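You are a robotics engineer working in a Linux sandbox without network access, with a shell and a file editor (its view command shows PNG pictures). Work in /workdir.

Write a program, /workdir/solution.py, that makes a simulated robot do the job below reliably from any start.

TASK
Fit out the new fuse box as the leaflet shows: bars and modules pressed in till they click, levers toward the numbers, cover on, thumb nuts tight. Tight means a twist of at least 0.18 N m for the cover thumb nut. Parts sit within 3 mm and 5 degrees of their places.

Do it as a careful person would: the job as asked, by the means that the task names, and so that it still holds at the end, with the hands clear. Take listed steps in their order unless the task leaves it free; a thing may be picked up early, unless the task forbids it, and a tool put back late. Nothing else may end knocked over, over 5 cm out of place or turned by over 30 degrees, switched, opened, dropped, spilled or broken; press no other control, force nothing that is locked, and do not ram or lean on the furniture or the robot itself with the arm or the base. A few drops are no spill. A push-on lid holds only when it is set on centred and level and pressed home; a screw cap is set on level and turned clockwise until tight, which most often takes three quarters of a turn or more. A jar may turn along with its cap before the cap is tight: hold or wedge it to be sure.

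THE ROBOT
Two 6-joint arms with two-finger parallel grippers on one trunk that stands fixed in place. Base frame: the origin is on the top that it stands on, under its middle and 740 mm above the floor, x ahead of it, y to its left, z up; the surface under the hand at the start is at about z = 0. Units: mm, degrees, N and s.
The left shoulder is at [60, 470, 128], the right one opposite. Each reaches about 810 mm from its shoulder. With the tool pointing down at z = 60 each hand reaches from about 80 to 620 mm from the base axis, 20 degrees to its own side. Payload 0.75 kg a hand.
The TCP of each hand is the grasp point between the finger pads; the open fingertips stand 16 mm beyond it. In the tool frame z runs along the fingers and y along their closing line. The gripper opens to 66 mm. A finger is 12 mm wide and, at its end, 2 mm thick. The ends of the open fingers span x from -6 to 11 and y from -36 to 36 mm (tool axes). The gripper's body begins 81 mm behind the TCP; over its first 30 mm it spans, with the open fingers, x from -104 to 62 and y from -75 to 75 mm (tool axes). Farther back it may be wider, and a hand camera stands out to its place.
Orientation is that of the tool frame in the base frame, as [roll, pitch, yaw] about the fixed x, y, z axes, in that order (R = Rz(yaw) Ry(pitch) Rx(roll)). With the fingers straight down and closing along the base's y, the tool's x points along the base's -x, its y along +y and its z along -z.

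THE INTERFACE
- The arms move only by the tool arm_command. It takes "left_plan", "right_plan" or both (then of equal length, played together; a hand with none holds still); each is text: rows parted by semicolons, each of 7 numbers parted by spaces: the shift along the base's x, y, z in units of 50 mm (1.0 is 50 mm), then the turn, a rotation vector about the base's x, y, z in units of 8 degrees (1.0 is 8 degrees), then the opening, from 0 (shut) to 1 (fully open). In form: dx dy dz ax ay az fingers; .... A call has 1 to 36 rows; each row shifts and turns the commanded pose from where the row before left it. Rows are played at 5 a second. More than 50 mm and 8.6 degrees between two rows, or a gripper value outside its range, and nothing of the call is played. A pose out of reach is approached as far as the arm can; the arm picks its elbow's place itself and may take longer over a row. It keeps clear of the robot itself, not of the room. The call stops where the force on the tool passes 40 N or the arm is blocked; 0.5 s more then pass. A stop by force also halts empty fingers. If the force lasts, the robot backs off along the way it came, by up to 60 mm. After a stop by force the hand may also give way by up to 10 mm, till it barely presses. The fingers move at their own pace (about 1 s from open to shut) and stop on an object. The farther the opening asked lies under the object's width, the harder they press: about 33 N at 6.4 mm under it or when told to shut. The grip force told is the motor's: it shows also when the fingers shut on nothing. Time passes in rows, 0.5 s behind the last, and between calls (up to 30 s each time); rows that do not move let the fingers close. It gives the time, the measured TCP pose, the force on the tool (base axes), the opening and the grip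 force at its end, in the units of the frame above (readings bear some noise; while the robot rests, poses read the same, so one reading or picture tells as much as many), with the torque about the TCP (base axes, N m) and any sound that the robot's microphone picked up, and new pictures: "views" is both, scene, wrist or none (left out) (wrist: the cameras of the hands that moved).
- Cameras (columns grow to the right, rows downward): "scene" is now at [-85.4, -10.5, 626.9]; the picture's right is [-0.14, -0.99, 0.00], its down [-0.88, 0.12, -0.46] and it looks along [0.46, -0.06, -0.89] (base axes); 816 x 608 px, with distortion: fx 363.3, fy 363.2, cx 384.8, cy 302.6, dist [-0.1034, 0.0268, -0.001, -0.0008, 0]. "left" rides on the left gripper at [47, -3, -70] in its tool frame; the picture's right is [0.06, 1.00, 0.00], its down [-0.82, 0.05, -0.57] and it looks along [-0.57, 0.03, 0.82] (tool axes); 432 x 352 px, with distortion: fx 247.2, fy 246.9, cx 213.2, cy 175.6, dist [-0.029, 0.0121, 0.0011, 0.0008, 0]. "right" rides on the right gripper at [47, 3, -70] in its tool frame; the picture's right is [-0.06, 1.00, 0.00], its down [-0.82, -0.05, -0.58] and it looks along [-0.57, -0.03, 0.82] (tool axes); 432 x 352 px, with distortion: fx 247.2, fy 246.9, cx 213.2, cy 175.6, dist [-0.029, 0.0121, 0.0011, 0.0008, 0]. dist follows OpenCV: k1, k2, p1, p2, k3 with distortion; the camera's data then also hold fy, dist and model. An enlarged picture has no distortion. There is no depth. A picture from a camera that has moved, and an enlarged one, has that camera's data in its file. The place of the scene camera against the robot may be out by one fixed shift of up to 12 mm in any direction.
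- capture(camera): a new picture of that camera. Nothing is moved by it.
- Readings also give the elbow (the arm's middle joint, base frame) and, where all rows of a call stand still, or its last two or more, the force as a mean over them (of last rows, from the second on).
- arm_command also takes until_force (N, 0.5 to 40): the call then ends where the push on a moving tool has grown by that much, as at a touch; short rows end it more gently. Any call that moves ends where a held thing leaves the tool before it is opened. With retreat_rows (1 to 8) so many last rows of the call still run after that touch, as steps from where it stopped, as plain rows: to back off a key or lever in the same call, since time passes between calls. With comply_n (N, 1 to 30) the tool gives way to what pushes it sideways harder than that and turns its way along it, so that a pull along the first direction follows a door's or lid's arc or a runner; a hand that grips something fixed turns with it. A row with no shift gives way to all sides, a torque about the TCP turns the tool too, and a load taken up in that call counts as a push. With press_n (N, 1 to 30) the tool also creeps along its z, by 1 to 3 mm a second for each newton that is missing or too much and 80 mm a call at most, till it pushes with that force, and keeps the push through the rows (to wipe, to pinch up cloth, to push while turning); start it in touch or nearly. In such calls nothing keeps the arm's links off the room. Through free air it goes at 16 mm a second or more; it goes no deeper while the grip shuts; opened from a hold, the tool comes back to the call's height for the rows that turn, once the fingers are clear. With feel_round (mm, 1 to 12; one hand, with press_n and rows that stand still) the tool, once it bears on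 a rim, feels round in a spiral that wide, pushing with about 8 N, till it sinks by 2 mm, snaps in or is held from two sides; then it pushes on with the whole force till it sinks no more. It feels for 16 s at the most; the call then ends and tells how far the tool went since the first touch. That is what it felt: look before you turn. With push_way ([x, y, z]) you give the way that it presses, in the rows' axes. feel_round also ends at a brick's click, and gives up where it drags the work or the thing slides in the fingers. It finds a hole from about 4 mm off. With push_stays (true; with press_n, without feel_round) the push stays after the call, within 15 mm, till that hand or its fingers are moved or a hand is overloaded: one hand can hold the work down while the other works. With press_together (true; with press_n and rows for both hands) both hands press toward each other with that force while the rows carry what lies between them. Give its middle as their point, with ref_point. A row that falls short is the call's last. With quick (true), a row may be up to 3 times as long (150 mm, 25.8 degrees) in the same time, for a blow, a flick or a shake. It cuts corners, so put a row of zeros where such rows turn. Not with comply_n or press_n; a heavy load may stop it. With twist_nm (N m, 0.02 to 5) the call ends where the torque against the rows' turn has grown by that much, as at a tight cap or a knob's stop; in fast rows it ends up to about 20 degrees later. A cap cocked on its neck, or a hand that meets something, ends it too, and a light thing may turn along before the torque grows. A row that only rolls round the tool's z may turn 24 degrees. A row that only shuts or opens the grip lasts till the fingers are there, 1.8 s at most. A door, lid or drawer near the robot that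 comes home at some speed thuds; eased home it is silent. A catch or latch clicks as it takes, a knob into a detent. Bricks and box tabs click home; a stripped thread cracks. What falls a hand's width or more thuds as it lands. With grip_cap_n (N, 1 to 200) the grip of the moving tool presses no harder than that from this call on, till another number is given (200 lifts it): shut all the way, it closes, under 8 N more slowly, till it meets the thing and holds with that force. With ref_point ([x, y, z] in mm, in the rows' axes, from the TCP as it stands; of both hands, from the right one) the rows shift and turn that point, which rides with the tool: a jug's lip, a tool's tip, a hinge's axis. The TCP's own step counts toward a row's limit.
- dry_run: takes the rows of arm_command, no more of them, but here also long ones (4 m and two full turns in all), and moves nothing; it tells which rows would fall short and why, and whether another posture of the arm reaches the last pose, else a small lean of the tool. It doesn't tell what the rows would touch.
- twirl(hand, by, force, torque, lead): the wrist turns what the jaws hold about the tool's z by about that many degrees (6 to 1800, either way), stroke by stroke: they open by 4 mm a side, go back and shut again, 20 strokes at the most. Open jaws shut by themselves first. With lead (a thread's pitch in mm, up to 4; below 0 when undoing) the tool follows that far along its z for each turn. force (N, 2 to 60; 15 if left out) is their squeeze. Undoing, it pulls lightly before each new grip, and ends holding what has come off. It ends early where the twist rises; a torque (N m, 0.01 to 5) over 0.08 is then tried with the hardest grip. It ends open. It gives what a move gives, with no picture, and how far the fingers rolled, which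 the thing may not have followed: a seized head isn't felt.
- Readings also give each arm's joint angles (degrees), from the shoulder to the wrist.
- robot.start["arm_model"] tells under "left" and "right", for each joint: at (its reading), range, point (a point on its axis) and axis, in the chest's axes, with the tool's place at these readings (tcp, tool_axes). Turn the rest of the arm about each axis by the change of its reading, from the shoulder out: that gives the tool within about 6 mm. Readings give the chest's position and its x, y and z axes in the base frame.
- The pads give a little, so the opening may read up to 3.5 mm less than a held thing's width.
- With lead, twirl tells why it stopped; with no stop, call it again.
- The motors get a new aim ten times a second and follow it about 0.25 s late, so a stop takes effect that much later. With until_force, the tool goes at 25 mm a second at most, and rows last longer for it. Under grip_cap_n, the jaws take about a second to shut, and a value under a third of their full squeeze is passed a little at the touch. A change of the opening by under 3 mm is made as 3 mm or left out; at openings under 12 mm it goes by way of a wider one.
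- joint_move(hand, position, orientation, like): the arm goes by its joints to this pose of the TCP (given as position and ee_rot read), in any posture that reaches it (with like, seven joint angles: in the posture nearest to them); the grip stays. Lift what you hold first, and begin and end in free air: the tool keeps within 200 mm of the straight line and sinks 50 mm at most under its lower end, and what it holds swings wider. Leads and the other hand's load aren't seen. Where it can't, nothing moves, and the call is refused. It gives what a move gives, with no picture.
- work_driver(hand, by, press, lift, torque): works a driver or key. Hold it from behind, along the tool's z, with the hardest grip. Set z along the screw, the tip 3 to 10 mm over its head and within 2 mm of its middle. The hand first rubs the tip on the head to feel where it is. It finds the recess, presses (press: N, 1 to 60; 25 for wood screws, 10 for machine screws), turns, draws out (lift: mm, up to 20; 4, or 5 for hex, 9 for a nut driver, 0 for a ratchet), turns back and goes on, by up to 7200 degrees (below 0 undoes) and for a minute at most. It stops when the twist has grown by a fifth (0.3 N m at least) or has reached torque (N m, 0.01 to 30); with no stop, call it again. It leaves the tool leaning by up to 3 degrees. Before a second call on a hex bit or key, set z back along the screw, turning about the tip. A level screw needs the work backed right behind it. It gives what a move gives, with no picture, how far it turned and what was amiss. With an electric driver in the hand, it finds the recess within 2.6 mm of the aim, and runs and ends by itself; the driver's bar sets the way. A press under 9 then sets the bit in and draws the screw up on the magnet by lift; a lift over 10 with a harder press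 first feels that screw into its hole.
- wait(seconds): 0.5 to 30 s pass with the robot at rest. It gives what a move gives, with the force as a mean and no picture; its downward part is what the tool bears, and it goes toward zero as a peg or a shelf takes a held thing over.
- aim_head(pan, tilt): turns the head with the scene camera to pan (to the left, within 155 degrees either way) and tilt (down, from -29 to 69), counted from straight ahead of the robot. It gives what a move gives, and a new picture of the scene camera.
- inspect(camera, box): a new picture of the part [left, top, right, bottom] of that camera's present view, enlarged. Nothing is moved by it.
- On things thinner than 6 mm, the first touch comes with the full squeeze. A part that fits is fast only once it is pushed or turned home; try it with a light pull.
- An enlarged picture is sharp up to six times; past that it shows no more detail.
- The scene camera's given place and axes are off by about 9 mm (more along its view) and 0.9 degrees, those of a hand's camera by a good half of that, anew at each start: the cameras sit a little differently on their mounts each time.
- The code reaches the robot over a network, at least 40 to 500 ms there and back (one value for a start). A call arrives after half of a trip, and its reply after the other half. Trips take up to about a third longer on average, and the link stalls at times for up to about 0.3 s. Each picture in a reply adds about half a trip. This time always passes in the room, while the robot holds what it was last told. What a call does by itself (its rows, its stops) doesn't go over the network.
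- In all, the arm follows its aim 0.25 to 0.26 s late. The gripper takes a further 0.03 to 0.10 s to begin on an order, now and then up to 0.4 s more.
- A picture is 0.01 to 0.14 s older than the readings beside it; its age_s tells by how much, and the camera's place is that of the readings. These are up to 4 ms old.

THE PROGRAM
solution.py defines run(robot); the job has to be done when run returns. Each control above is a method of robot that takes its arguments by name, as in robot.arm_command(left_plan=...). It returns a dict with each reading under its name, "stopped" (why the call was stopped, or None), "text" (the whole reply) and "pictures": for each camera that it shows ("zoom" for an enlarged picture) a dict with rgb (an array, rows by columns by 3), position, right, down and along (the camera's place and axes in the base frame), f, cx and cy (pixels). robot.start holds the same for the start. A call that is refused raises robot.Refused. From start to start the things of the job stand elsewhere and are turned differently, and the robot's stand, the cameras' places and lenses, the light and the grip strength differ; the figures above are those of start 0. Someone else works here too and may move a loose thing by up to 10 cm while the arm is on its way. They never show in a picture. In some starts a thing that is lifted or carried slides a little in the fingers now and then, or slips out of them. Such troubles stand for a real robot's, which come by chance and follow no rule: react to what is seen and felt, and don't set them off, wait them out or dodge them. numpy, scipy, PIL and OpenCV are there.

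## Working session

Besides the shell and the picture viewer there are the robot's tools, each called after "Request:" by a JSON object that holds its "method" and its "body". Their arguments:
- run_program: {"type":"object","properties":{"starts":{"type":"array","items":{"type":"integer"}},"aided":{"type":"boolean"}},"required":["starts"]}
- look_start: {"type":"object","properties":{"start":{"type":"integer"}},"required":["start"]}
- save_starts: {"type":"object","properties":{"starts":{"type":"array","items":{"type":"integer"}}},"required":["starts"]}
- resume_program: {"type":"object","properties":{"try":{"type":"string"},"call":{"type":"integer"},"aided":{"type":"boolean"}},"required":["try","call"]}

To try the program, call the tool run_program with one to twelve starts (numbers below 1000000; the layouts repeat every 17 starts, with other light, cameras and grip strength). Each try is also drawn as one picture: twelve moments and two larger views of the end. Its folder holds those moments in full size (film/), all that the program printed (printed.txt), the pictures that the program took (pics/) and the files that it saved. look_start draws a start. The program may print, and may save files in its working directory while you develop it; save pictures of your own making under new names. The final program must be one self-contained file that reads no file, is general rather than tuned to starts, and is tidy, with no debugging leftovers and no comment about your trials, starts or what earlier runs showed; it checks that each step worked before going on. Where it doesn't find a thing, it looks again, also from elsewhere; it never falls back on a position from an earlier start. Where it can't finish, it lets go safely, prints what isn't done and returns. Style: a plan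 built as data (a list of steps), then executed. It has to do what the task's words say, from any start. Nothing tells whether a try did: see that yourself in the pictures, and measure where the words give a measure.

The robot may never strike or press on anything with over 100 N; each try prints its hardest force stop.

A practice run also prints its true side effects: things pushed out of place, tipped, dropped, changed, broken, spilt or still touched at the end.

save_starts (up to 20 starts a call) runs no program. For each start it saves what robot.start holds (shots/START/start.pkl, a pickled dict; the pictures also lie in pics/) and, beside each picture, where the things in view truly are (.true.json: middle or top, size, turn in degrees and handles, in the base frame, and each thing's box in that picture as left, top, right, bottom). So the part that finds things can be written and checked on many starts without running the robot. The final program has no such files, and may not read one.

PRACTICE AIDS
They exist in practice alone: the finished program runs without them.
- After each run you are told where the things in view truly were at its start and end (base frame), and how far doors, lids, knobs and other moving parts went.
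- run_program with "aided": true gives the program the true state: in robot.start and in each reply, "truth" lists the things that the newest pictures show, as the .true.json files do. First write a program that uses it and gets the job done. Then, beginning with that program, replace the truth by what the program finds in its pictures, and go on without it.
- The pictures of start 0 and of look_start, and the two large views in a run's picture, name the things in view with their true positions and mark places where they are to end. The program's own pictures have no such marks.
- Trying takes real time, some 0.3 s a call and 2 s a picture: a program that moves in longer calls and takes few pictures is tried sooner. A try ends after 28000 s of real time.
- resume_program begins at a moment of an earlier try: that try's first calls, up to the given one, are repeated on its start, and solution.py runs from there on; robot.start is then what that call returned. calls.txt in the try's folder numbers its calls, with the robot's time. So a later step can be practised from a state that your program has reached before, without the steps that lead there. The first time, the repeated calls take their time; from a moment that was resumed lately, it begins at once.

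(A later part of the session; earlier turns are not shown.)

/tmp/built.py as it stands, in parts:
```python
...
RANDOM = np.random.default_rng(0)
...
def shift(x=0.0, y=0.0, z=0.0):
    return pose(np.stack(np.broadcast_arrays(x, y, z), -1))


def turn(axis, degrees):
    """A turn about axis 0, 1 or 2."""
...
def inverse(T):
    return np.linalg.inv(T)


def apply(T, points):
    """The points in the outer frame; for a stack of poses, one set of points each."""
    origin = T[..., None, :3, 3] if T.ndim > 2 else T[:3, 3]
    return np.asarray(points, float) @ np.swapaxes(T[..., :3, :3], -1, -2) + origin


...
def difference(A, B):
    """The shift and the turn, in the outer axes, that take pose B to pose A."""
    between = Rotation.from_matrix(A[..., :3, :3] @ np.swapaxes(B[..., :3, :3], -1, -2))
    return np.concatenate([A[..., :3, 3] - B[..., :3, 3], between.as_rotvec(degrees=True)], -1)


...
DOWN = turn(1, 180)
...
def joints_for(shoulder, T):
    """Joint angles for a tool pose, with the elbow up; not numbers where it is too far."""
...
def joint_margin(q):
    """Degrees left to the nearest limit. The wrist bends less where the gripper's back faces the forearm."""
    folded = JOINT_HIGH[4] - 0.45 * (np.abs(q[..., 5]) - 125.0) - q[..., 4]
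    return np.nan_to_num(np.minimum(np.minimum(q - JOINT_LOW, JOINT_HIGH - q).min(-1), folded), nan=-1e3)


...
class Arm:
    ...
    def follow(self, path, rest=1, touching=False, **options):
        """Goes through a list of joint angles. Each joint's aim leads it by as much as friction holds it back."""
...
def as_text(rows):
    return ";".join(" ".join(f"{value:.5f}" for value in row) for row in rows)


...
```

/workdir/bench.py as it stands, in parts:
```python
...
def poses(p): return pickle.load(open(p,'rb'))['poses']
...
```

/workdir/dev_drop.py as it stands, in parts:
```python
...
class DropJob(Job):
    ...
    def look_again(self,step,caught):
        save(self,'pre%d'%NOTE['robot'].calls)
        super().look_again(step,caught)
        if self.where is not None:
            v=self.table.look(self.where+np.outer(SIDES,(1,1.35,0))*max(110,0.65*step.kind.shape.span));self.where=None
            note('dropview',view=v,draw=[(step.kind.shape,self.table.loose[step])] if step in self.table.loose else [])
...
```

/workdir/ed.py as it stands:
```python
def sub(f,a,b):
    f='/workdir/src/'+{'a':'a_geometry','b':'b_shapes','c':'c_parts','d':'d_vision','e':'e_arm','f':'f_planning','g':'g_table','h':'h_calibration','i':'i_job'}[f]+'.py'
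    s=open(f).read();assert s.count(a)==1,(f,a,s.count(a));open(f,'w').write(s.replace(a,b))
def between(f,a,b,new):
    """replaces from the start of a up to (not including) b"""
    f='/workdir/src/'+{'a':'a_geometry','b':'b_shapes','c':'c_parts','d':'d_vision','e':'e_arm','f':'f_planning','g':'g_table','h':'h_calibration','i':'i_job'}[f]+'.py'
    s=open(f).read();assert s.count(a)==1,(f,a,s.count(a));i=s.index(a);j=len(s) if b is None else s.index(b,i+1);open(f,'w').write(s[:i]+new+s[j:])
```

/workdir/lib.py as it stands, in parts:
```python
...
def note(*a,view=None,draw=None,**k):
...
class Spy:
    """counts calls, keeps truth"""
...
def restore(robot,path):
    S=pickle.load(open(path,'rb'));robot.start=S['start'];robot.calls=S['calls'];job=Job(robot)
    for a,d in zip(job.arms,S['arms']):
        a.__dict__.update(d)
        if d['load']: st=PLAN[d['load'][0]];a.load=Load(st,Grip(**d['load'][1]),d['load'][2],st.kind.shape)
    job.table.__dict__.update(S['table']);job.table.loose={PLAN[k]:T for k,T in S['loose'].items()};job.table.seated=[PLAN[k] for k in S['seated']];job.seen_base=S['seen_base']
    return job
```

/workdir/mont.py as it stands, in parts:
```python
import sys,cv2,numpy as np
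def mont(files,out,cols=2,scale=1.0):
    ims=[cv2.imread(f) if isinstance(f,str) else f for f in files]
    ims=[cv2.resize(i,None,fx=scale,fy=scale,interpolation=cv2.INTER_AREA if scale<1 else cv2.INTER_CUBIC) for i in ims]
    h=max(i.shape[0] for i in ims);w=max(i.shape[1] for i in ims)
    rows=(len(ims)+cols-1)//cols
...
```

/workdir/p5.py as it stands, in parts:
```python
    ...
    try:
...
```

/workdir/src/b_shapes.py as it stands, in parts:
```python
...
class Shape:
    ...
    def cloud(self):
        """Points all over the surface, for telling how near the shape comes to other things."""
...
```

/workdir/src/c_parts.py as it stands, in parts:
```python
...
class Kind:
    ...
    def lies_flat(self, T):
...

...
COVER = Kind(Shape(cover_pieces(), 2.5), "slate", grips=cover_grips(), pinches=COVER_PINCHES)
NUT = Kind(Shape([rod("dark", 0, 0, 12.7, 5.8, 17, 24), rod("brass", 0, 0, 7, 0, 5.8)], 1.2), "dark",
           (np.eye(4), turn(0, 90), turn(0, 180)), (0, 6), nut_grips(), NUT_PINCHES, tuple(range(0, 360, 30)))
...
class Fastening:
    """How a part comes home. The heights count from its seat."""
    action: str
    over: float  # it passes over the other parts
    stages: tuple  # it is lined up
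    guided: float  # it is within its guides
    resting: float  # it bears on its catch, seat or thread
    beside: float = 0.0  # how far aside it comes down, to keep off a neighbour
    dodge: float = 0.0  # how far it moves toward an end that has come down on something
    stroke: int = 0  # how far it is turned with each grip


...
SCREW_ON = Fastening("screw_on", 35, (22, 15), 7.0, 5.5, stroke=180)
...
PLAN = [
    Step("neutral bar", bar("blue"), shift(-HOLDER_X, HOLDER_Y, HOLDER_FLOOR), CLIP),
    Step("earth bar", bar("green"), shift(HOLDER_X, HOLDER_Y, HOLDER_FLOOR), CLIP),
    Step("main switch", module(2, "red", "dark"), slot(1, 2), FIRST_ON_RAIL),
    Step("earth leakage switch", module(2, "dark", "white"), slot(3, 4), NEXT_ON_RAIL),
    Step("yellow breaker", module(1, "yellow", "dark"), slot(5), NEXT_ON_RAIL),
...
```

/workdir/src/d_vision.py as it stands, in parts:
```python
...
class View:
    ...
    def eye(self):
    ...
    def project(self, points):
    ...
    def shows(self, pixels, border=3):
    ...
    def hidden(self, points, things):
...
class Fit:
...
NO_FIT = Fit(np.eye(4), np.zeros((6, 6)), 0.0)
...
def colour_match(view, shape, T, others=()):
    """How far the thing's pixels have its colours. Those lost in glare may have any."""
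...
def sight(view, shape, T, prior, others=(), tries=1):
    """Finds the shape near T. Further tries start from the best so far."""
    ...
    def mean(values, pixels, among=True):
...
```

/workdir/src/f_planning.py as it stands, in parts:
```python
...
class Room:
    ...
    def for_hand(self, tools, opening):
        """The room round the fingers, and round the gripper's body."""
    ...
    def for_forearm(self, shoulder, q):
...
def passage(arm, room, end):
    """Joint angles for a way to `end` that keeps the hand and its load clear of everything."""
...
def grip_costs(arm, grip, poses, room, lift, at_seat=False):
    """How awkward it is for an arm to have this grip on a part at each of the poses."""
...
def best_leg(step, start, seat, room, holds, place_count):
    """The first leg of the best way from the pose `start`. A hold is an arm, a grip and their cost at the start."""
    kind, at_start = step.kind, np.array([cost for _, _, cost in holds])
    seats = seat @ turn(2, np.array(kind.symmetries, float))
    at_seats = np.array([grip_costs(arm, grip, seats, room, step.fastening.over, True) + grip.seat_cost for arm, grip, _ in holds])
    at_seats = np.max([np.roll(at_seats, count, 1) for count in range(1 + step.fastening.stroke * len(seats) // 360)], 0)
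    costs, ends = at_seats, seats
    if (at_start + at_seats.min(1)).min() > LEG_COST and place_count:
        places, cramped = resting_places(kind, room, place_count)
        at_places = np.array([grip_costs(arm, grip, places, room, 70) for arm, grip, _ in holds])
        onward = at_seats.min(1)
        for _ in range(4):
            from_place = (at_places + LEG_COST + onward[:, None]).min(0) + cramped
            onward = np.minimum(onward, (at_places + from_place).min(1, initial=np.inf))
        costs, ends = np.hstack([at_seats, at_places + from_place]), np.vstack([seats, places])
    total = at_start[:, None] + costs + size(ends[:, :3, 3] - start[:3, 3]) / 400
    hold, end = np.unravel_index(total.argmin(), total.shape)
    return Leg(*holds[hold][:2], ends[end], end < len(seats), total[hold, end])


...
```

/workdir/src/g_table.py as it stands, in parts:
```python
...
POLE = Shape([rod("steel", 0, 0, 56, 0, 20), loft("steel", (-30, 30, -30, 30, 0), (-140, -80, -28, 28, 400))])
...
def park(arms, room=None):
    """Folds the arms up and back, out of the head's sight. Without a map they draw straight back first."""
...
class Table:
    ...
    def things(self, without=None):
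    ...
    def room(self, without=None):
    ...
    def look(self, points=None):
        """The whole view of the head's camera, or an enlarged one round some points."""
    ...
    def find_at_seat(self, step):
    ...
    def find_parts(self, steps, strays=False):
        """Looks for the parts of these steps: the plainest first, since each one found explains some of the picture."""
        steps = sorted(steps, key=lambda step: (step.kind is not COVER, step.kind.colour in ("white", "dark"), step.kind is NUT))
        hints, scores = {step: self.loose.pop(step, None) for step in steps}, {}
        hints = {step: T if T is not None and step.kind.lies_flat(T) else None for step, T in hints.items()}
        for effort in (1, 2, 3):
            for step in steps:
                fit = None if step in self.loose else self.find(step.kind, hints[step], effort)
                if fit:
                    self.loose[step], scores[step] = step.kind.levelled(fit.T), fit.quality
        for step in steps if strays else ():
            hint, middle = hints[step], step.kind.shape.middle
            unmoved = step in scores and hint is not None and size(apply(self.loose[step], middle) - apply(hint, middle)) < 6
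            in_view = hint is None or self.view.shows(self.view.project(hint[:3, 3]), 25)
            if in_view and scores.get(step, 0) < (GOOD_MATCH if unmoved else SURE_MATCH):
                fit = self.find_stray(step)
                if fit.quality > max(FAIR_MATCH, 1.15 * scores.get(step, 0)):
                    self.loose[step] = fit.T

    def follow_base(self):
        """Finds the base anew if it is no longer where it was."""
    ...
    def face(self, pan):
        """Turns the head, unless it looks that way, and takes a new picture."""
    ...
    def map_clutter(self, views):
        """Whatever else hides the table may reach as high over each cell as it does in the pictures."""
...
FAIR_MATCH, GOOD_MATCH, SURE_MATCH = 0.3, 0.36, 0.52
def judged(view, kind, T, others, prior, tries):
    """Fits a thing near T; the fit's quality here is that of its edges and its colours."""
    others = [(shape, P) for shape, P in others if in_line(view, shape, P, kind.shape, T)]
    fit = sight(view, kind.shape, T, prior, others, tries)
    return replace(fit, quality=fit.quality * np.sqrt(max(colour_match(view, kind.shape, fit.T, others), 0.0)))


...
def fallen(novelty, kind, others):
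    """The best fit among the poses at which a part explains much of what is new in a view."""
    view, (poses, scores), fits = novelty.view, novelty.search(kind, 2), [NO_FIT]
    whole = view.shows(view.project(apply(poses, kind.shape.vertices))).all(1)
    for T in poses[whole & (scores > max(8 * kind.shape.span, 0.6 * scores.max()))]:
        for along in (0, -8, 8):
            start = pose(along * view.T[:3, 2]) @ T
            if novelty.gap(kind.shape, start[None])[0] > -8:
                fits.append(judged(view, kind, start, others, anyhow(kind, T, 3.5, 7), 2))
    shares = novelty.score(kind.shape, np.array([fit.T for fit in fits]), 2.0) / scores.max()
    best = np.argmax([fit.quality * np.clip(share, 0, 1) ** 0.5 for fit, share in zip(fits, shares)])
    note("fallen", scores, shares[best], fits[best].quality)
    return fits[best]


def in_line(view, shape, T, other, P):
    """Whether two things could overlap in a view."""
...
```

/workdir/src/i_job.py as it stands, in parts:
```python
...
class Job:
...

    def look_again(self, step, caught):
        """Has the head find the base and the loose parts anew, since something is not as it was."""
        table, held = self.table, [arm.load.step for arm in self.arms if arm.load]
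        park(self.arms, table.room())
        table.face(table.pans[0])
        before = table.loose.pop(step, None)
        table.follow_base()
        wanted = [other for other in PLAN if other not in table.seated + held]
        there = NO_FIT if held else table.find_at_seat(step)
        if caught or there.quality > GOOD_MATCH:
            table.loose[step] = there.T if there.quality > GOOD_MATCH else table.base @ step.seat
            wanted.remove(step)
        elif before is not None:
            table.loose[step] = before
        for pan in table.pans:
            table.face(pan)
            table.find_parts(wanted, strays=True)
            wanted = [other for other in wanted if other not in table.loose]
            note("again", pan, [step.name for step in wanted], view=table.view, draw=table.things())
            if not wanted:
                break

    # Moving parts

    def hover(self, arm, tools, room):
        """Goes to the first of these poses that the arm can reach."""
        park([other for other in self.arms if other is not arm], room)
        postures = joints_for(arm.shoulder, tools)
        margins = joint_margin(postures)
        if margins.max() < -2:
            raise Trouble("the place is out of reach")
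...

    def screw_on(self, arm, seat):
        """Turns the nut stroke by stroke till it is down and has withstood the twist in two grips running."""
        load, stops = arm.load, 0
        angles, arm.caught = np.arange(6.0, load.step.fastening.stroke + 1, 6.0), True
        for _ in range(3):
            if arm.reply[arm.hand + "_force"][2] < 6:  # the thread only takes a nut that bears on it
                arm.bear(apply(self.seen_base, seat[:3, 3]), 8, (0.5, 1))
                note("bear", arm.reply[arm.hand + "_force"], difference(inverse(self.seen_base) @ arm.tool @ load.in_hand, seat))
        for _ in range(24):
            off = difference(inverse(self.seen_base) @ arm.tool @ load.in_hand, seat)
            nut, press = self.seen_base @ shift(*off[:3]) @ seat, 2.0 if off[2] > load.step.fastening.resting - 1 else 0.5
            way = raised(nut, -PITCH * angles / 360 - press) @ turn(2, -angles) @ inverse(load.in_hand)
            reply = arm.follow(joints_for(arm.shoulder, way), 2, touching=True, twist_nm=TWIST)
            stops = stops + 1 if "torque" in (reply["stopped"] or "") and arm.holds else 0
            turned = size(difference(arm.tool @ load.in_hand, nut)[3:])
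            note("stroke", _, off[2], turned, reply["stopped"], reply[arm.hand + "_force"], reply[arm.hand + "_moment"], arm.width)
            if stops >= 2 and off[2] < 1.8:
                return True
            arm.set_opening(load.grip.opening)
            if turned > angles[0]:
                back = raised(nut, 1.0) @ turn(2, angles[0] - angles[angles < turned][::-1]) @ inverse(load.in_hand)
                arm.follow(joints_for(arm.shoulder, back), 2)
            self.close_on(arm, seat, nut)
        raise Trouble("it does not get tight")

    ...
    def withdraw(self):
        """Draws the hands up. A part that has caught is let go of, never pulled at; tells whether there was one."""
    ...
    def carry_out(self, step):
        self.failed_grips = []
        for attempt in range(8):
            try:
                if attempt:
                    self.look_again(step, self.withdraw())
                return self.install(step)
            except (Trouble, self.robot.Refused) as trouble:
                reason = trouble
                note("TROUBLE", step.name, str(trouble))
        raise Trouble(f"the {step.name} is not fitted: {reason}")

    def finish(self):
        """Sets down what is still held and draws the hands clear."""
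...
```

View /workdir/view/m.png

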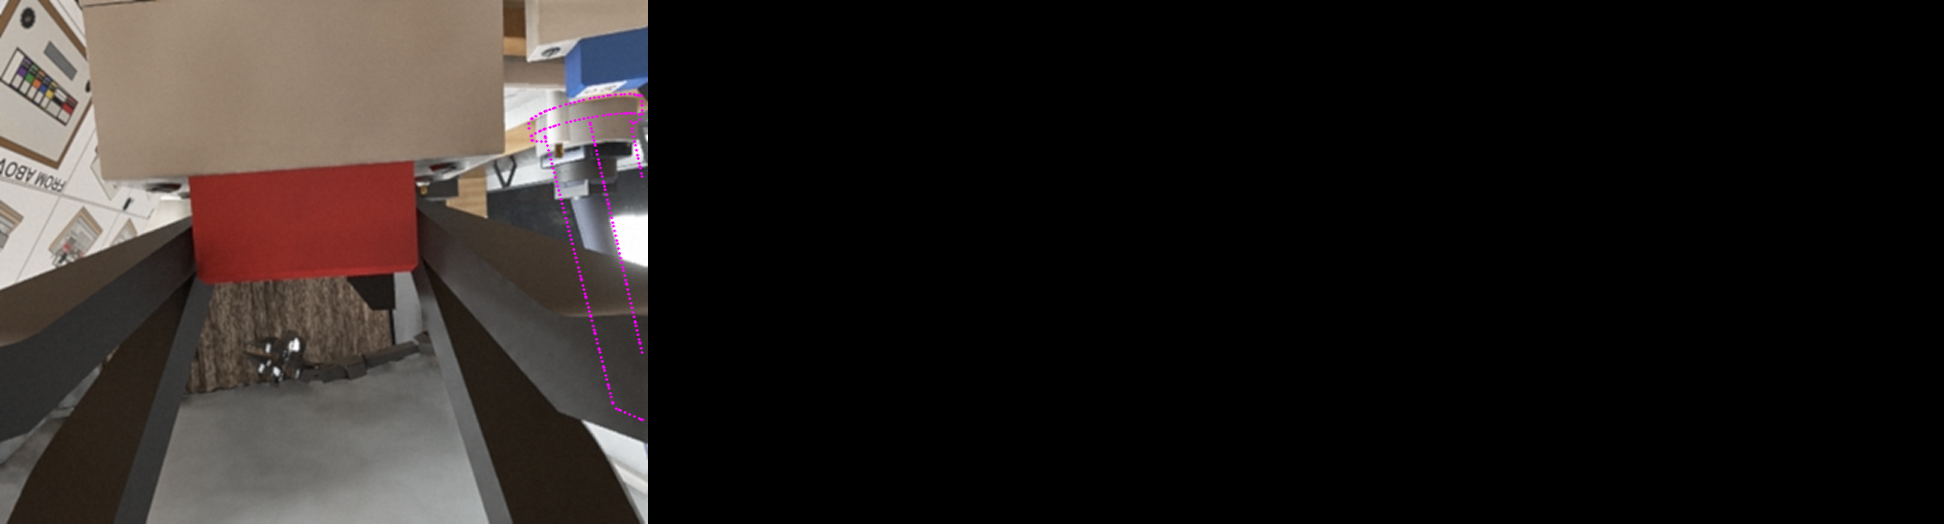

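```bash
cd /workdir; cat > /tmp/e3.py <<'EOF'
from ed import *
sub('g','''    """Fits a thing near T; the fit's quality here is that of its edges and its colours."""
    others = [(shape, P) for shape, P in others if in_line(view, shape, P, kind.shape, T)]
    fit = sight(view, kind.shape, T, prior, others, tries)
    return replace(fit, quality=fit.quality * np.sqrt(max(colour_match(view, kind.shape, fit.T, others), 0.0)))
''','''    """Fits a thing near T. The quality here is that of its edges and its colours, and less where little of it shows."""
    others = [(shape, P) for shape, P in others if in_line(view, shape, P, kind.shape, T)]
    fit = sight(view, kind.shape, T, prior, others, tries)
    points = apply(fit.T, kind.shape.cloud[::1 + len(kind.shape.cloud) // 150])
    shown = min(1.0, view.shows(view.project(points)).mean() / 0.85) ** 2 * min(1.0, np.mean(~view.hidden(points, others)) / 0.4)
    return replace(fit, quality=fit.quality * shown * np.sqrt(max(colour_match(view, kind.shape, fit.T, others), 0.0)))
''')
sub('g','''    whole = view.shows(view.project(apply(poses, kind.shape.vertices))).all(1)
    for T in poses[whole & (scores > max(8 * kind.shape.span, 0.6 * scores.max()))]:
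''','''    for T in poses[scores > max(8 * kind.shape.span, 0.6 * scores.max())]:
''')
sub('g','''        """Looks for the parts of these steps: the plainest first, since each one found explains some of the picture."""
        steps = sorted(steps, key=lambda step: (step.kind is not COVER, step.kind.colour in ("white", "dark"), step.kind is NUT))
        hints, scores = {step: self.loose.pop(step, None) for step in steps}, {}
        hints = {step: T if T is not None and step.kind.lies_flat(T) else None for step, T in hints.items()}
''','''        """Looks for the parts of these steps: the easiest first, since each one found explains some of the picture."""
        hints, scores = {step: self.loose.pop(step, None) for step in steps}, {}
        hints = {step: T if T is not None and step.kind.lies_flat(T) else None for step, T in hints.items()}
        steps = sorted(steps, key=lambda step: (step.kind is not COVER, step.kind.colour in ("white", "dark"),
                                                step.kind is NUT, hints[step] is None))
''')
sub('f','''    at_seats = np.max([np.roll(at_seats, count, 1) for count in range(1 + step.fastening.stroke * len(seats) // 360)], 0)
''','''    strokes = np.maximum.accumulate([np.roll(at_seats, k, 1) for k in range(1 + step.fastening.stroke * len(seats) // 360)])
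    at_seats = np.min([cost + 3 * shortened for shortened, cost in enumerate(strokes[:-5:-1])], 0)
''')
sub('c','stroke: int = 0  # how far it is turned with each grip','stroke: int = 0  # how far it is turned with each grip, given room')
sub('i','''        load, stops = arm.load, 0
        angles, arm.caught = np.arange(6.0, load.step.fastening.stroke + 1, 6.0), True
''','''        load, angles, stops = arm.load, self.stroke(arm, seat), 0
        arm.caught = True
''')
sub('i','''        for _ in range(24):
''','''        for _ in range(int(4400 / angles[-1])):
''')
sub('i','''    def screw_on(self, arm, seat):
''','''    def stroke(self, arm, seat):
        """The angles through which the arm has room to turn a nut with one grip: half of a full stroke at least."""
        load, full = arm.load, arm.load.step.fastening.stroke
        angles, grip = np.arange(6.0, full + 1, 6.0), replace(load.grip, T=inverse(load.in_hand))
        costs = grip_costs(arm, grip, self.seen_base @ seat @ turn(2, -angles), self.table.room(), 0, True)
        return angles[np.logical_and.accumulate(np.isfinite(costs) | (angles <= full / 2))]

    def screw_on(self, arm, seat):
''')
between('i','    def look_again(self, step, caught):','    # Moving parts','''    def look_again(self, step, caught, afresh):
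        """Has the head find the base and the loose parts anew. Afresh, it forgets where this part and the clutter were."""
        table, held = self.table, [arm.load.step for arm in self.arms if arm.load]
        park(self.arms, table.room())
        table.face(table.pans[0])
        before, views = table.loose.pop(step, None), []
        table.follow_base()
        wanted = [other for other in PLAN if other not in table.seated + held]
        there = NO_FIT if held else table.find_at_seat(step)
        if caught or there.quality > GOOD_MATCH:
            table.loose[step] = there.T if there.quality > GOOD_MATCH else table.base @ step.seat
            wanted.remove(step)
        elif before is not None and not afresh:
            table.loose[step] = before
        for pan in table.pans:
            if wanted or afresh:
                table.face(pan)
                table.find_parts(wanted, strays=True)
                wanted = [other for other in wanted if other not in table.loose]
                views.append(table.view)
                note("again", pan, [step.name for step in wanted], view=table.view, draw=table.things())
        if afresh and not wanted and not held:
            table.map_clutter(views)

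''')
sub('i','self.look_again(step, self.withdraw())','self.look_again(step, self.withdraw(), attempt % 3 == 0)')
EOF
python /tmp/e3.py; python p5.py 2>&1 | grep -E "^(left|right) [0-9]|no grip"; cat dev_full.py dev_drop.py; grep STATE runs/033_start103/log.txt | tail -4
```

```text
left 4.458830345411352 True False [100.27 117.43  74.2 ] [0. 0. 1.]
right 34.54252274880343 False True [ 94.74 -70.9    0.  ] [0. 0. 1.]
right 31.796697855207746 False False [ 392.66 -312.21    0.  ] [0. 0. 1.]
import sys; sys.path.insert(0,'/workdir')
from lib import *
import traceback
def run(robot):
    robot=Spy(robot);t0=time.time()
    try:
        job=Job(robot);job.prepare();save(job,'prep')
        for k,st in enumerate(PLAN):
            job.carry_out(st);save(job,str(k))
            t=robot.truth()
            if 'base' in t and st.name in t: note('TRUTH',st.name,difference(inverse(t['base'])@t[st.name],st.seat),t['base'][:2,3])
        job.finish();print('DONE cpu %.0f real %.0f'%(time.process_time(),time.time()-t0))
    except Exception: note('FAILED',traceback.format_exc());print(traceback.format_exc()[-120:])
import sys; sys.path.insert(0,'/workdir')
from lib import *
import traceback,resource
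class DropJob(Job):
    """dev: lets each part fall once, somewhere on its way"""
    dropped=[];where=None
    def approach(self,arm,seat):
        st=arm.load.step;t=self.table
        if st not in self.dropped:
            self.dropped.append(st);rng=np.random.default_rng()
            for _ in range(50):
                off=rng.uniform((-130,-110,0),(130,110,50))*(0.3 if st.kind is COVER else 1)
                T=moved(t.base@shift(*off)@raised(seat,st.fastening.over+12+(20 if st.kind.shape.high[2]<30 else 0)),np.r_[0,0,0,rng.normal(0,1,3)*((12,12,25) if st.kind is not COVER else (3,3,8))])
                tool=T@inverse(arm.load.in_hand)
                if joint_margin(joints_for(arm.shoulder,tool))>5 and t.room().round(T[None],st.kind.shape.cloud)[0][0]>8: break
            self.hover(arm,tool[None],t.room());arm.set_opening(66);arm.play(arm.still(3));arm.set_opening(0)
            known=[(o.kind.shape,P) for o,P in t.loose.items()]+[(o.kind.shape,t.base@o.seat) for o in t.seated]
            tr=[(x['name'],x['centre'],x['tilt']) for x in self.robot.capture(camera='scene').get('truth',[]) if st.name in TN.get(x['name'],[]) and all(size(np.array(x['centre'])-apply(P,sh.middle))>12 for sh,P in known)]
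            note('DROP',st.name,off,tr)
            self.where=np.array(tr[0][1]) if len(tr)==1 else None
            raise Trouble('dropped')
        return super().approach(arm,seat)
    def look_again(self,step,caught):
        save(self,'pre%d'%NOTE['robot'].calls)
        super().look_again(step,caught)
        if self.where is not None:
            v=self.table.look(self.where+np.outer(SIDES,(1,1.35,0))*max(110,0.65*step.kind.shape.span));self.where=None
            note('dropview',view=v,draw=[(step.kind.shape,self.table.loose[step])] if step in self.table.loose else [])
def run(robot):
    robot=Spy(robot);t0=time.time()
    try:
        job=DropJob(robot);job.prepare();save(job,'prep')
        for k,st in enumerate(PLAN):
            job.carry_out(st);save(job,str(k))
            t=robot.truth()
            if 'base' in t and st.name in t: note('TRUTH',st.name,difference(inverse(t['base'])@t[st.name],st.seat),t['base'][:2,3])
        job.finish();print('DONE')
    except Exception: note('FAILED',traceback.format_exc());print(traceback.format_exc()[-90:])
    print('cpu %.0f real %.0f MB %d'%(time.process_time(),time.time()-t0,resource.getrusage(0).ru_maxrss//1000))
566 c675 t1002 STATE 9 call 675
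596 c705 t1044 STATE 10 call 705
689 c831 t1347 STATE 11 call 831
782 c964 t1685 STATE 12 call 964
```

```bash
cd /workdir; cat > solution.py <<'EOF'
import sys; sys.path.insert(0,'/workdir')
from lib import *
import traceback
def run(robot):
    robot=Spy(robot);reply=robot.start;job=restore(robot,'/workdir/runs/033_start103/state_10.pkl')
    for a in job.arms: a.reply=reply
    t=job.table
    try:
        room=t.room();park(job.arms,room);arm=job.arms[0]
        for bearing in (90,60):
            n=6000;d=RANDOM.uniform(230,400,n);slant=RANDOM.uniform(65,100,n);roll=RANDOM.uniform(0,360,n)
            cams=shift(-30,0,170)@turn(2,bearing+RANDOM.uniform(-8,8,n))@turn(1,slant)@shift(z=d)@DOWN@turn(2,roll)@turn(0,RANDOM.uniform(-22,-14,n))
            tools=cams@inverse(arm.mount);q=joints_for(arm.shoulder,tools)
            good=np.flatnonzero(joint_margin(q)>6)
            good=good[np.minimum(np.min(room.for_hand(tools[good],66),0),room.for_forearm(arm.shoulder,q[good]))>30]
            print(len(good))
            if len(good):
                arm.opening=66;arm.follow(passage(arm,room,q[good[0]]),3)
                v,_=arm.look();note('pole',v.eye,view=v,draw=[(POLE,np.eye(4))])
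        park(job.arms,room)
        for x in (0,20,40,60):
            T=shift(x+107,0,94)@DOWN@turn(2,180)
            for yaw,y in ((0,0),(45,75),(70,100)):
                T=shift(x,0,94)@turn(2,yaw)@shift(107)@DOWN@turn(2,180)
                c=difference(T,arm.read_pose)/(50,50,50,8,8,8)
                try: out=robot.dry_run(left_plan=as_text([np.r_[c,0.6]]))['text']
                except robot.Refused as e: out=str(e)
                note('dry',x,yaw,apply(T,[-107,0,-100]),joint_margin(joints_for(arm.shoulder,T)),out.replace('\n',' ')[:300])
        for st,stroke in zip(PLAN[11:],(90,60)):
            SCREW_ON.stroke=stroke
            job.carry_out(st)
        job.finish();print('DONE')
    except Exception: note('FAILED',traceback.format_exc());print(traceback.format_exc()[-120:])
EOF
```

```text
(no output)
```

Request:
{"method": "resume_program", "body": {"try": "033_start103", "call": 705, "aided": true}}

```text
start 103: the program ran to its end; ended at 2067 s after 582 calls; force stops 0; side effects: none; picture: runs/035_start103/film.png
truly, at the start (base frame, mm): fuse box base middle [285.0, -239.0, 42.0], turned -87.0 degrees; fuse box cover middle [171.0, 57.0, 31.0], turned -80.0 degrees; neutral terminal bar middle [390.0, 12.0, 7.0], turned 21.0 degrees; earth terminal bar middle [411.0, 165.0, 7.0], turned 23.0 degrees; main switch middle [550.0, -630.0, 18.0], turned -101.0 degrees; earth leakage switch middle [369.0, -541.0, 37.0], turned -91.0 degrees; circuit breaker middle [263.0, -518.0, 37.0], turned -105.0 degrees; circuit breaker middle [273.0, -428.0, 37.0], turned -77.0 degrees; circuit breaker middle [353.0, -664.0, 37.0], turned -109.0 degrees; circuit breaker middle [265.0, -475.0, 37.0], turned -90.0 degrees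; circuit breaker middle [190.0, -605.0, 37.0], turned -64.0 degrees; blank module middle [422.0, -347.0, 9.0], turned 5.0 degrees; cover thumb nut middle [353.0, -433.0, 9.0], turned -174.0 degrees; cover thumb nut middle [427.0, -468.0, 9.0], turned -31.0 degrees; wing nut middle [380.0, 400.0, 11.0], turned -78.0 degrees; wing nut middle [440.0, 370.0, 11.0], turned -70.0 degrees
truly, at the end (base frame, mm): fuse box base middle [286.0, -239.0, 42.0], turned -87.0 degrees; fuse box cover middle [286.0, -240.0, 62.0], turned -87.0 degrees; main switch middle [283.0, -168.0, 61.0], turned -86.0 degrees; earth leakage switch middle [284.0, -204.0, 61.0], turned -87.0 degrees; circuit breaker middle [286.0, -231.0, 61.0], turned -87.0 degrees; circuit breaker middle [287.0, -249.0, 61.0], turned -87.0 degrees; circuit breaker middle [288.0, -267.0, 61.0], turned -87.0 degrees; circuit breaker middle [288.0, -285.0, 61.0], turned -87.0 degrees; circuit breaker middle [289.0, -303.0, 61.0], turned -87.0 degrees; blank module middle [291.0, -321.0, 58.0], turned -87.0 degrees; cover thumb nut middle [231.0, -340.0, 83.0], turned -107.0 degrees; cover thumb nut middle [221.0, -144.0, 83.0], turned 22.0 degrees; pulley bracket leaflet middle [589.0, 600.0, 133.0], turned -90.0 degrees; keeper bar middle [350.0, 600.0, 18.0], turned -90.0 degrees; wooden bar rest middle [350.0, 600.0, 7.0], turned -90.0 degrees; wing nut middle [380.0, 400.0, 11.0], turned -78.0 degrees
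709
2356
DONE
```

```bash
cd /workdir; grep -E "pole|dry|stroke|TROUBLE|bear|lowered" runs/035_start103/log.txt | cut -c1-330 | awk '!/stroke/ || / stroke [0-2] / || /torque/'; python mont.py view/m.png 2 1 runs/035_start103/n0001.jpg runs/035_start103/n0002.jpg
```

```text
1 c708 t1053 pole [-56.4 250.8 224.4]
2 c710 t1058 pole [ 83.6 271.5 274. ]
3 c712 t1062 dry 0 0 [ -0.  -0. 194.] 44.46 every row is in reach
4 c713 t1062 dry 0 45 [ -0.  -0. 194.] 49.18 every row is in reach
5 c714 t1062 dry 0 70 [  0.  -0. 194.] 47.53 every row is in reach
6 c715 t1062 dry 20 0 [ 20.  -0. 194.] 44.00 every row is in reach
7 c716 t1062 dry 20 45 [ 20.  -0. 194.] 49.28 every row is in reach
8 c717 t1062 dry 20 70 [ 20.  -0. 194.] 47.49 every row is in reach
9 c718 t1062 dry 40 0 [ 40.  -0. 194.] 43.37 every row is in reach
10 c719 t1062 dry 40 45 [ 40.  -0. 194.] 49.45 every row is in reach
11 c720 t1062 dry 40 70 [ 40.  -0. 194.] 47.51 every row is in reach
12 c721 t1062 dry 60 0 [ 60.  -0. 194.] 42.57 every row is in reach
13 c722 t1062 dry 60 45 [ 60.  -0. 194.] 49.70 every row is in reach
14 c723 t1062 dry 60 70 [ 60.  -0. 194.] 47.59 every row is in reach
49 c751 t1103 lowered [0.4 3.  7.7 0.3 0.3 0.3] [-1.2, -0.5, 13.8] False False
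64 c762 t1116 lowered [-0.6  3.1  7.7  0.6  0.4 -0.2] [-0.1, -1.6, 13.4] False False
79 c773 t1129 lowered [-0.1  2.4  7.6  0.3  0.4  0. ] [0.2, -1.8, 13.0] False False
88 c780 t1137 lowered [-0.9 -0.3  5.8  0.9  1.1  0. ] [-2.0, -1.7, 15.9] False False
89 c781 t1142 stroke 0 5.38 89.76 None [0.6, 1.4, 3.7] [0.0, 0.07, 0.02] 23.80
94 c789 t1158 stroke 1 5.81 89.73 None [-3.5, -4.5, 3.8] [-0.18, 0.02, 0.04] 24.80
99 c797 t1173 stroke 2 5.75 89.83 None [-3.9, -8.1, 4.9] [0.19, 0.01, 0.03] 23.80
209 c964 t1519 stroke 24 0.26 53.75 stopped in row 10 (right hand): the torque grew by the amount asked; the commanded pose is now the measured one [-1.1, -1.1, 0.9] [0.04, -0.1, -0.13] 23.80
214 c973 t1532 stroke 25 0.55 4.67 stopped in row 3 (right hand): the torque grew by the amount asked; the commanded pose is now the measured one [-0.8, -0.9, 5.9] [-0.04, 0.08, -0.3] 24.40
239 c999 t1575 lowered [-0.6 -0.4  5.5  0.5  0.4 -0.4] [-1.3, -1.9, 0.2] False True
240 c1000 t1577 bear [2.3, 1.3, 4.5] [-0.1 -1.3  5.3  0.4  0.5 -0.4]
241 c1001 t1578 bear [2.4, 1.2, 5.3] [-0.2 -1.3  5.3  0.5  0.5 -0.4]
242 c1002 t1579 bear [0.7, 0.7, 4.9] [-0.3 -1.2  5.3  0.5  0.5 -0.4]
243 c1003 t1582 stroke 0 5.27 59.62 None [0.2, -0.1, 0.8] [-0.09, 0.28, 0.02] 23.80
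248 c1012 t1597 stroke 1 5.80 59.56 None [-2.2, -2.3, 4.9] [0.0, -0.06, 0.02] 24.80
253 c1019 t1610 stroke 2 4.97 59.18 None [-0.4, 1.0, 6.2] [-0.01, -0.04, 0.01] 24.80
423 c1273 t2047 stroke 36 -1.12 27.41 stopped in row 6 (right hand): the torque grew by the amount asked; the commanded pose is now the measured one [0.7, 0.9, 0.5] [-0.01, 0.09, -0.17] 24.80
428 c1281 t2058 stroke 37 -0.51 13.11 stopped in row 3 (right hand): the torque grew by the amount asked; the commanded pose is now the measured one [1.1, 0.6, 0.9] [-0.07, 0.09, -0.21] 23.80
```

View /workdir/view/m.png

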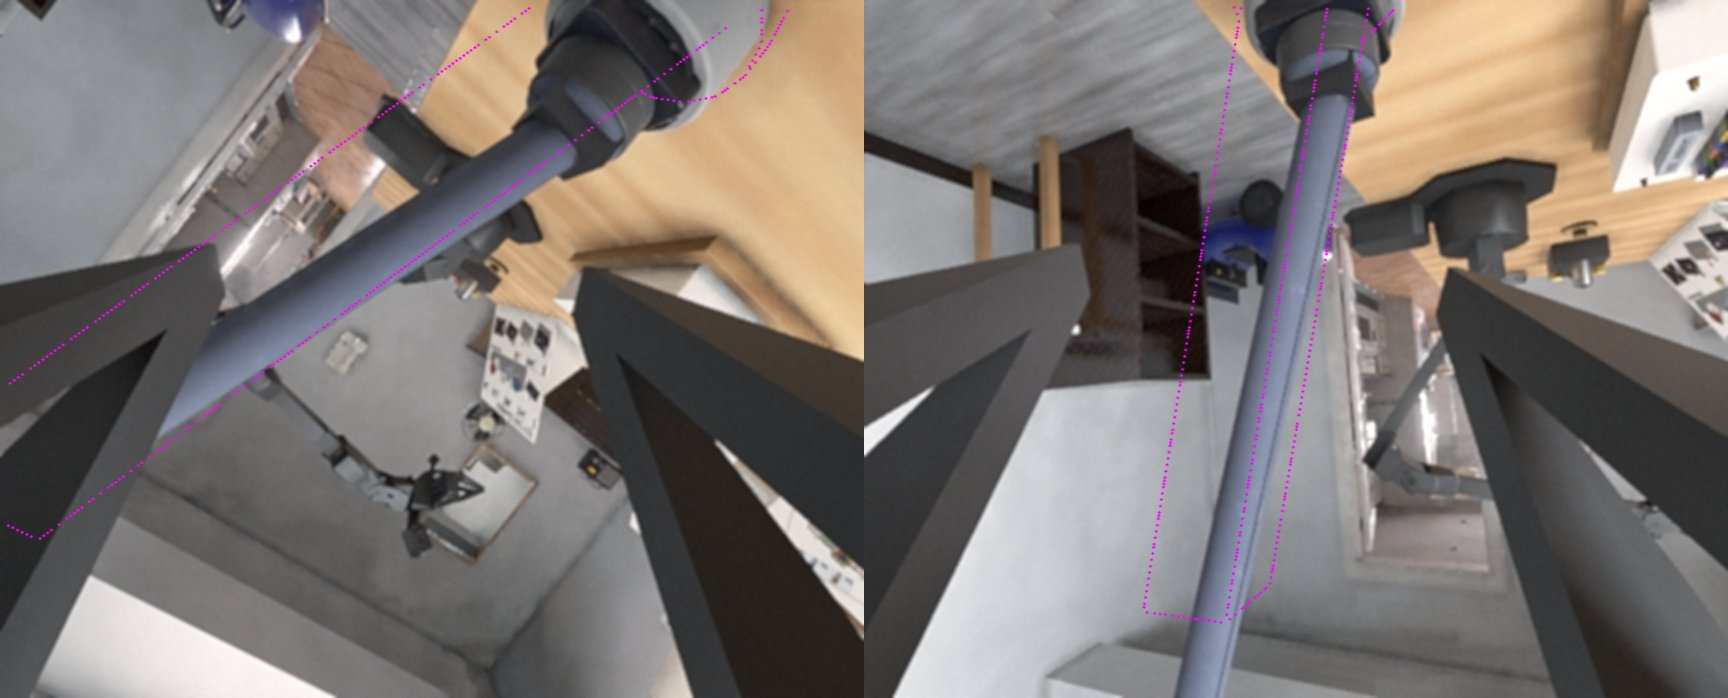

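```bash
cd /workdir; ./lga 035_start103 30 90 | grep -vE "^[0-9]+ c[0-9]+ t[0-9]+ (loose|at) " | cut -c1-150; cd runs/035_start103;  python ../../mont.py /workdir/view/m.png 4 0.6 n0036.jpg n0039.jpg n0045.jpg n0048.jpg n0060.jpg n0063.jpg n0084.jpg n0087.jpg
```

```text
30 c739 t1090 base 0.61 [-0.  -0.2  0.1 -0.1 -0.2 -0.1]
31 c739 t1090 line 0.00 35 [ 0.3  2.3  0.5 -0.   0.1  0.1]
32 c741 t1092 load 0.77 0.64 24.40 [ 0.1  0.  -0.1 -0.2  0.4  0. ]
33 c741 t1092 base 0.58 [-0.1 -0.1  0.4 -0.   0.1 -0.1]
34 c741 t1092 line 0.00 22 [ 1.4  1.5 -0.1 -0.1 -0.3  0.1]
35 c743 t1094 load 0.80 0.68 24.40 [ 0.1  0.  -0.1 -0.1  0.3  0. ]
36 c743 t1094 base 0.57 [-0.   0.2 -0.1 -0.   0.1  0. ]
37 c743 t1094 line 0.00 15 [ 0.3  2.2  0.2 -0.  -0.2  0.1]
38 c745 t1096 load 0.80 0.70 24.40 [ 0.1  0.  -0.1 -0.1  0.3  0. ]
39 c745 t1096 base 0.56 [ 0.4 -0.3  0.1  0.  -0.3 -0. ]
40 c745 t1096 line 0.00 15 [ 0.3  2.6 -0.1 -0.1  0.1 -0.2]
41 c747 t1098 load 0.80 0.70 24.40 [ 0.1  0.  -0.1 -0.1  0.3  0. ]
42 c747 t1098 base 0.53 [-0.  0.  0. -0.  0. -0.]
43 c747 t1098 line 0.00 15 [ 1.2  2.7  0.9  0.1  0.1 -0.2]
44 c749 t1101 load 0.80 0.68 24.40 [ 0.1  0.  -0.1 -0.1  0.4  0. ]
45 c749 t1101 base 0.54 [ 0.   0.2  0.  -0.   0.   0.1]
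46 c749 t1101 line 0.00 15 [ 1.1  2.8  0.7  0.  -0.1  0.1]
47 c751 t1103 load 0.80 0.80 24.40 [ 0.1  0.  -0.1 -0.1  0.3  0. ]
48 c751 t1103 base 0.56 [-0.1 -0.1 -0.2 -0.   0.  -0.2]
49 c751 t1103 lowered [0.4 3.  7.7 0.3 0.3 0.3] [-1.2, -0.5, 13.8] False False
50 c754 t1107 load 0.80 0.69 24.40 [ 0.1  0.  -0.1 -0.1  0.3  0. ]
51 c754 t1107 base 0.57 [-0.5  0.2  0.2 -0.1  0.2  0.2]
52 c754 t1107 line 0.00 15 [0.3 2.5 1.8 0.2 0.3 0.1]
53 c756 t1109 load 0.80 0.68 24.40 [ 0.1  0.  -0.1 -0.1  0.3  0. ]
54 c756 t1109 base 0.54 [ 0.3 -0.1 -0.1  0.1 -0.2 -0.1]
55 c756 t1109 line 0.00 15 [ 1.7  1.5 -0.9 -0.2 -0.2  0.2]
56 c758 t1111 load 0.80 0.69 24.40 [ 0.1  0.  -0.1 -0.1  0.3  0. ]
57 c758 t1111 base 0.57 [ 0.1  0.   0.2 -0.  -0.1 -0. ]
58 c758 t1111 line 0.00 15 [ 1.2  1.7 -0.4 -0.2 -0.4  0.1]
59 c760 t1113 load 0.80 0.69 24.40 [ 0.1  0.  -0.1 -0.1  0.3  0. ]
60 c760 t1113 base 0.58 [ 0.1 -0.3  0.  -0.1 -0.1  0. ]
61 c760 t1113 line 0.00 15 [ 0.7  1.8  0.6 -0.1 -0.1 -0.1]
62 c762 t1116 load 0.80 0.68 24.40 [ 0.1  0.  -0.1 -0.1  0.2  0. ]
63 c762 t1116 base 0.55 [-0.1  0.2  0.1 -0.1  0.2 -0. ]
64 c762 t1116 lowered [-0.6  3.1  7.7  0.6  0.4 -0.2] [-0.1, -1.6, 13.4] False False
65 c765 t1120 load 0.81 0.69 24.40 [ 0.1  0.  -0.1 -0.1  0.2  0. ]
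66 c765 t1120 base 0.58 [-0.   0.1 -0.1  0.2 -0.   0. ]
67 c765 t1120 line 0.00 15 [-1.7  0.2  1.5  0.   0.2  0. ]
68 c767 t1122 load 0.80 0.68 24.40 [ 0.1  0.  -0.1 -0.1  0.2  0. ]
69 c767 t1122 base 0.57 [ 0.1 -0.1  0.   0.   0.   0. ]
70 c767 t1122 line 0.00 15 [ 1.5  0.9 -0.7  0.2 -0.4  0.3]
71 c769 t1124 load 0.80 0.69 24.40 [ 0.1  0.  -0.1 -0.1  0.2  0. ]
72 c769 t1124 base 0.58 [-0.2  0.2 -0.2 -0.   0.1  0. ]
73 c769 t1124 line 0.00 15 [ 1.7  1.7  0.  -0.2 -0.2 -0.2]
74 c771 t1126 load 0.80 0.69 24.40 [ 0.1  0.  -0.1 -0.1  0.2  0. ]
75 c771 t1126 base 0.57 [-0.2  0.   0.   0.   0.   0. ]
76 c771 t1126 line 0.00 15 [ 0.4  2.2  0.4  0.1 -0.  -0. ]
77 c773 t1129 load 0.80 0.69 24.40 [ 0.1  0.  -0.1 -0.1  0.1  0. ]
78 c773 t1129 base 0.53 [ 0.3 -0.2 -0.2 -0.  -0.1 -0. ]
79 c773 t1129 lowered [-0.1  2.4  7.6  0.3  0.4  0. ] [0.2, -1.8, 13.0] False False
80 c776 t1132 load 0.80 0.69 24.40 [ 0.1  0.  -0.1 -0.1  0.   0. ]
81 c776 t1132 base 0.61 [ 0.1 -0.1  0.4 -0.   0.   0.1]
82 c776 t1132 line 0.00 15 [-0.3  2.6  3.5  0.6  0.5  0.1]
83 c778 t1134 load 0.80 0.69 24.40 [ 0.1  0.  -0.1 -0.1  0.1  0. ]
84 c778 t1134 base 0.57 [-0.   0.4  0.2 -0.   0.  -0. ]
85 c778 t1134 line 0.00 15 [ 0.2  1.2 -0.9 -0.1 -0.1  0.1]
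86 c780 t1137 load 0.48 0.51 23.80 [-0.6 -0.1  0.7  0.1  1.   0. ]
87 c780 t1137 base 0.56 [-0.  -0.5  0.1 -0.1 -0.   0. ]
88 c780 t1137 lowered [-0.9 -0.3  5.8  0.9  1.1  0. ] [-2.0, -1.7, 15.9] False False
89 c781 t1142 stroke 0 5.38 89.76 None [0.6, 1.4, 3.7] [0.0, 0.07, 0.02] 23.80
90 c784 t1148 base 0.56 [ 0.   0.2 -0.1 -0.1 -0.  -0.1]
```

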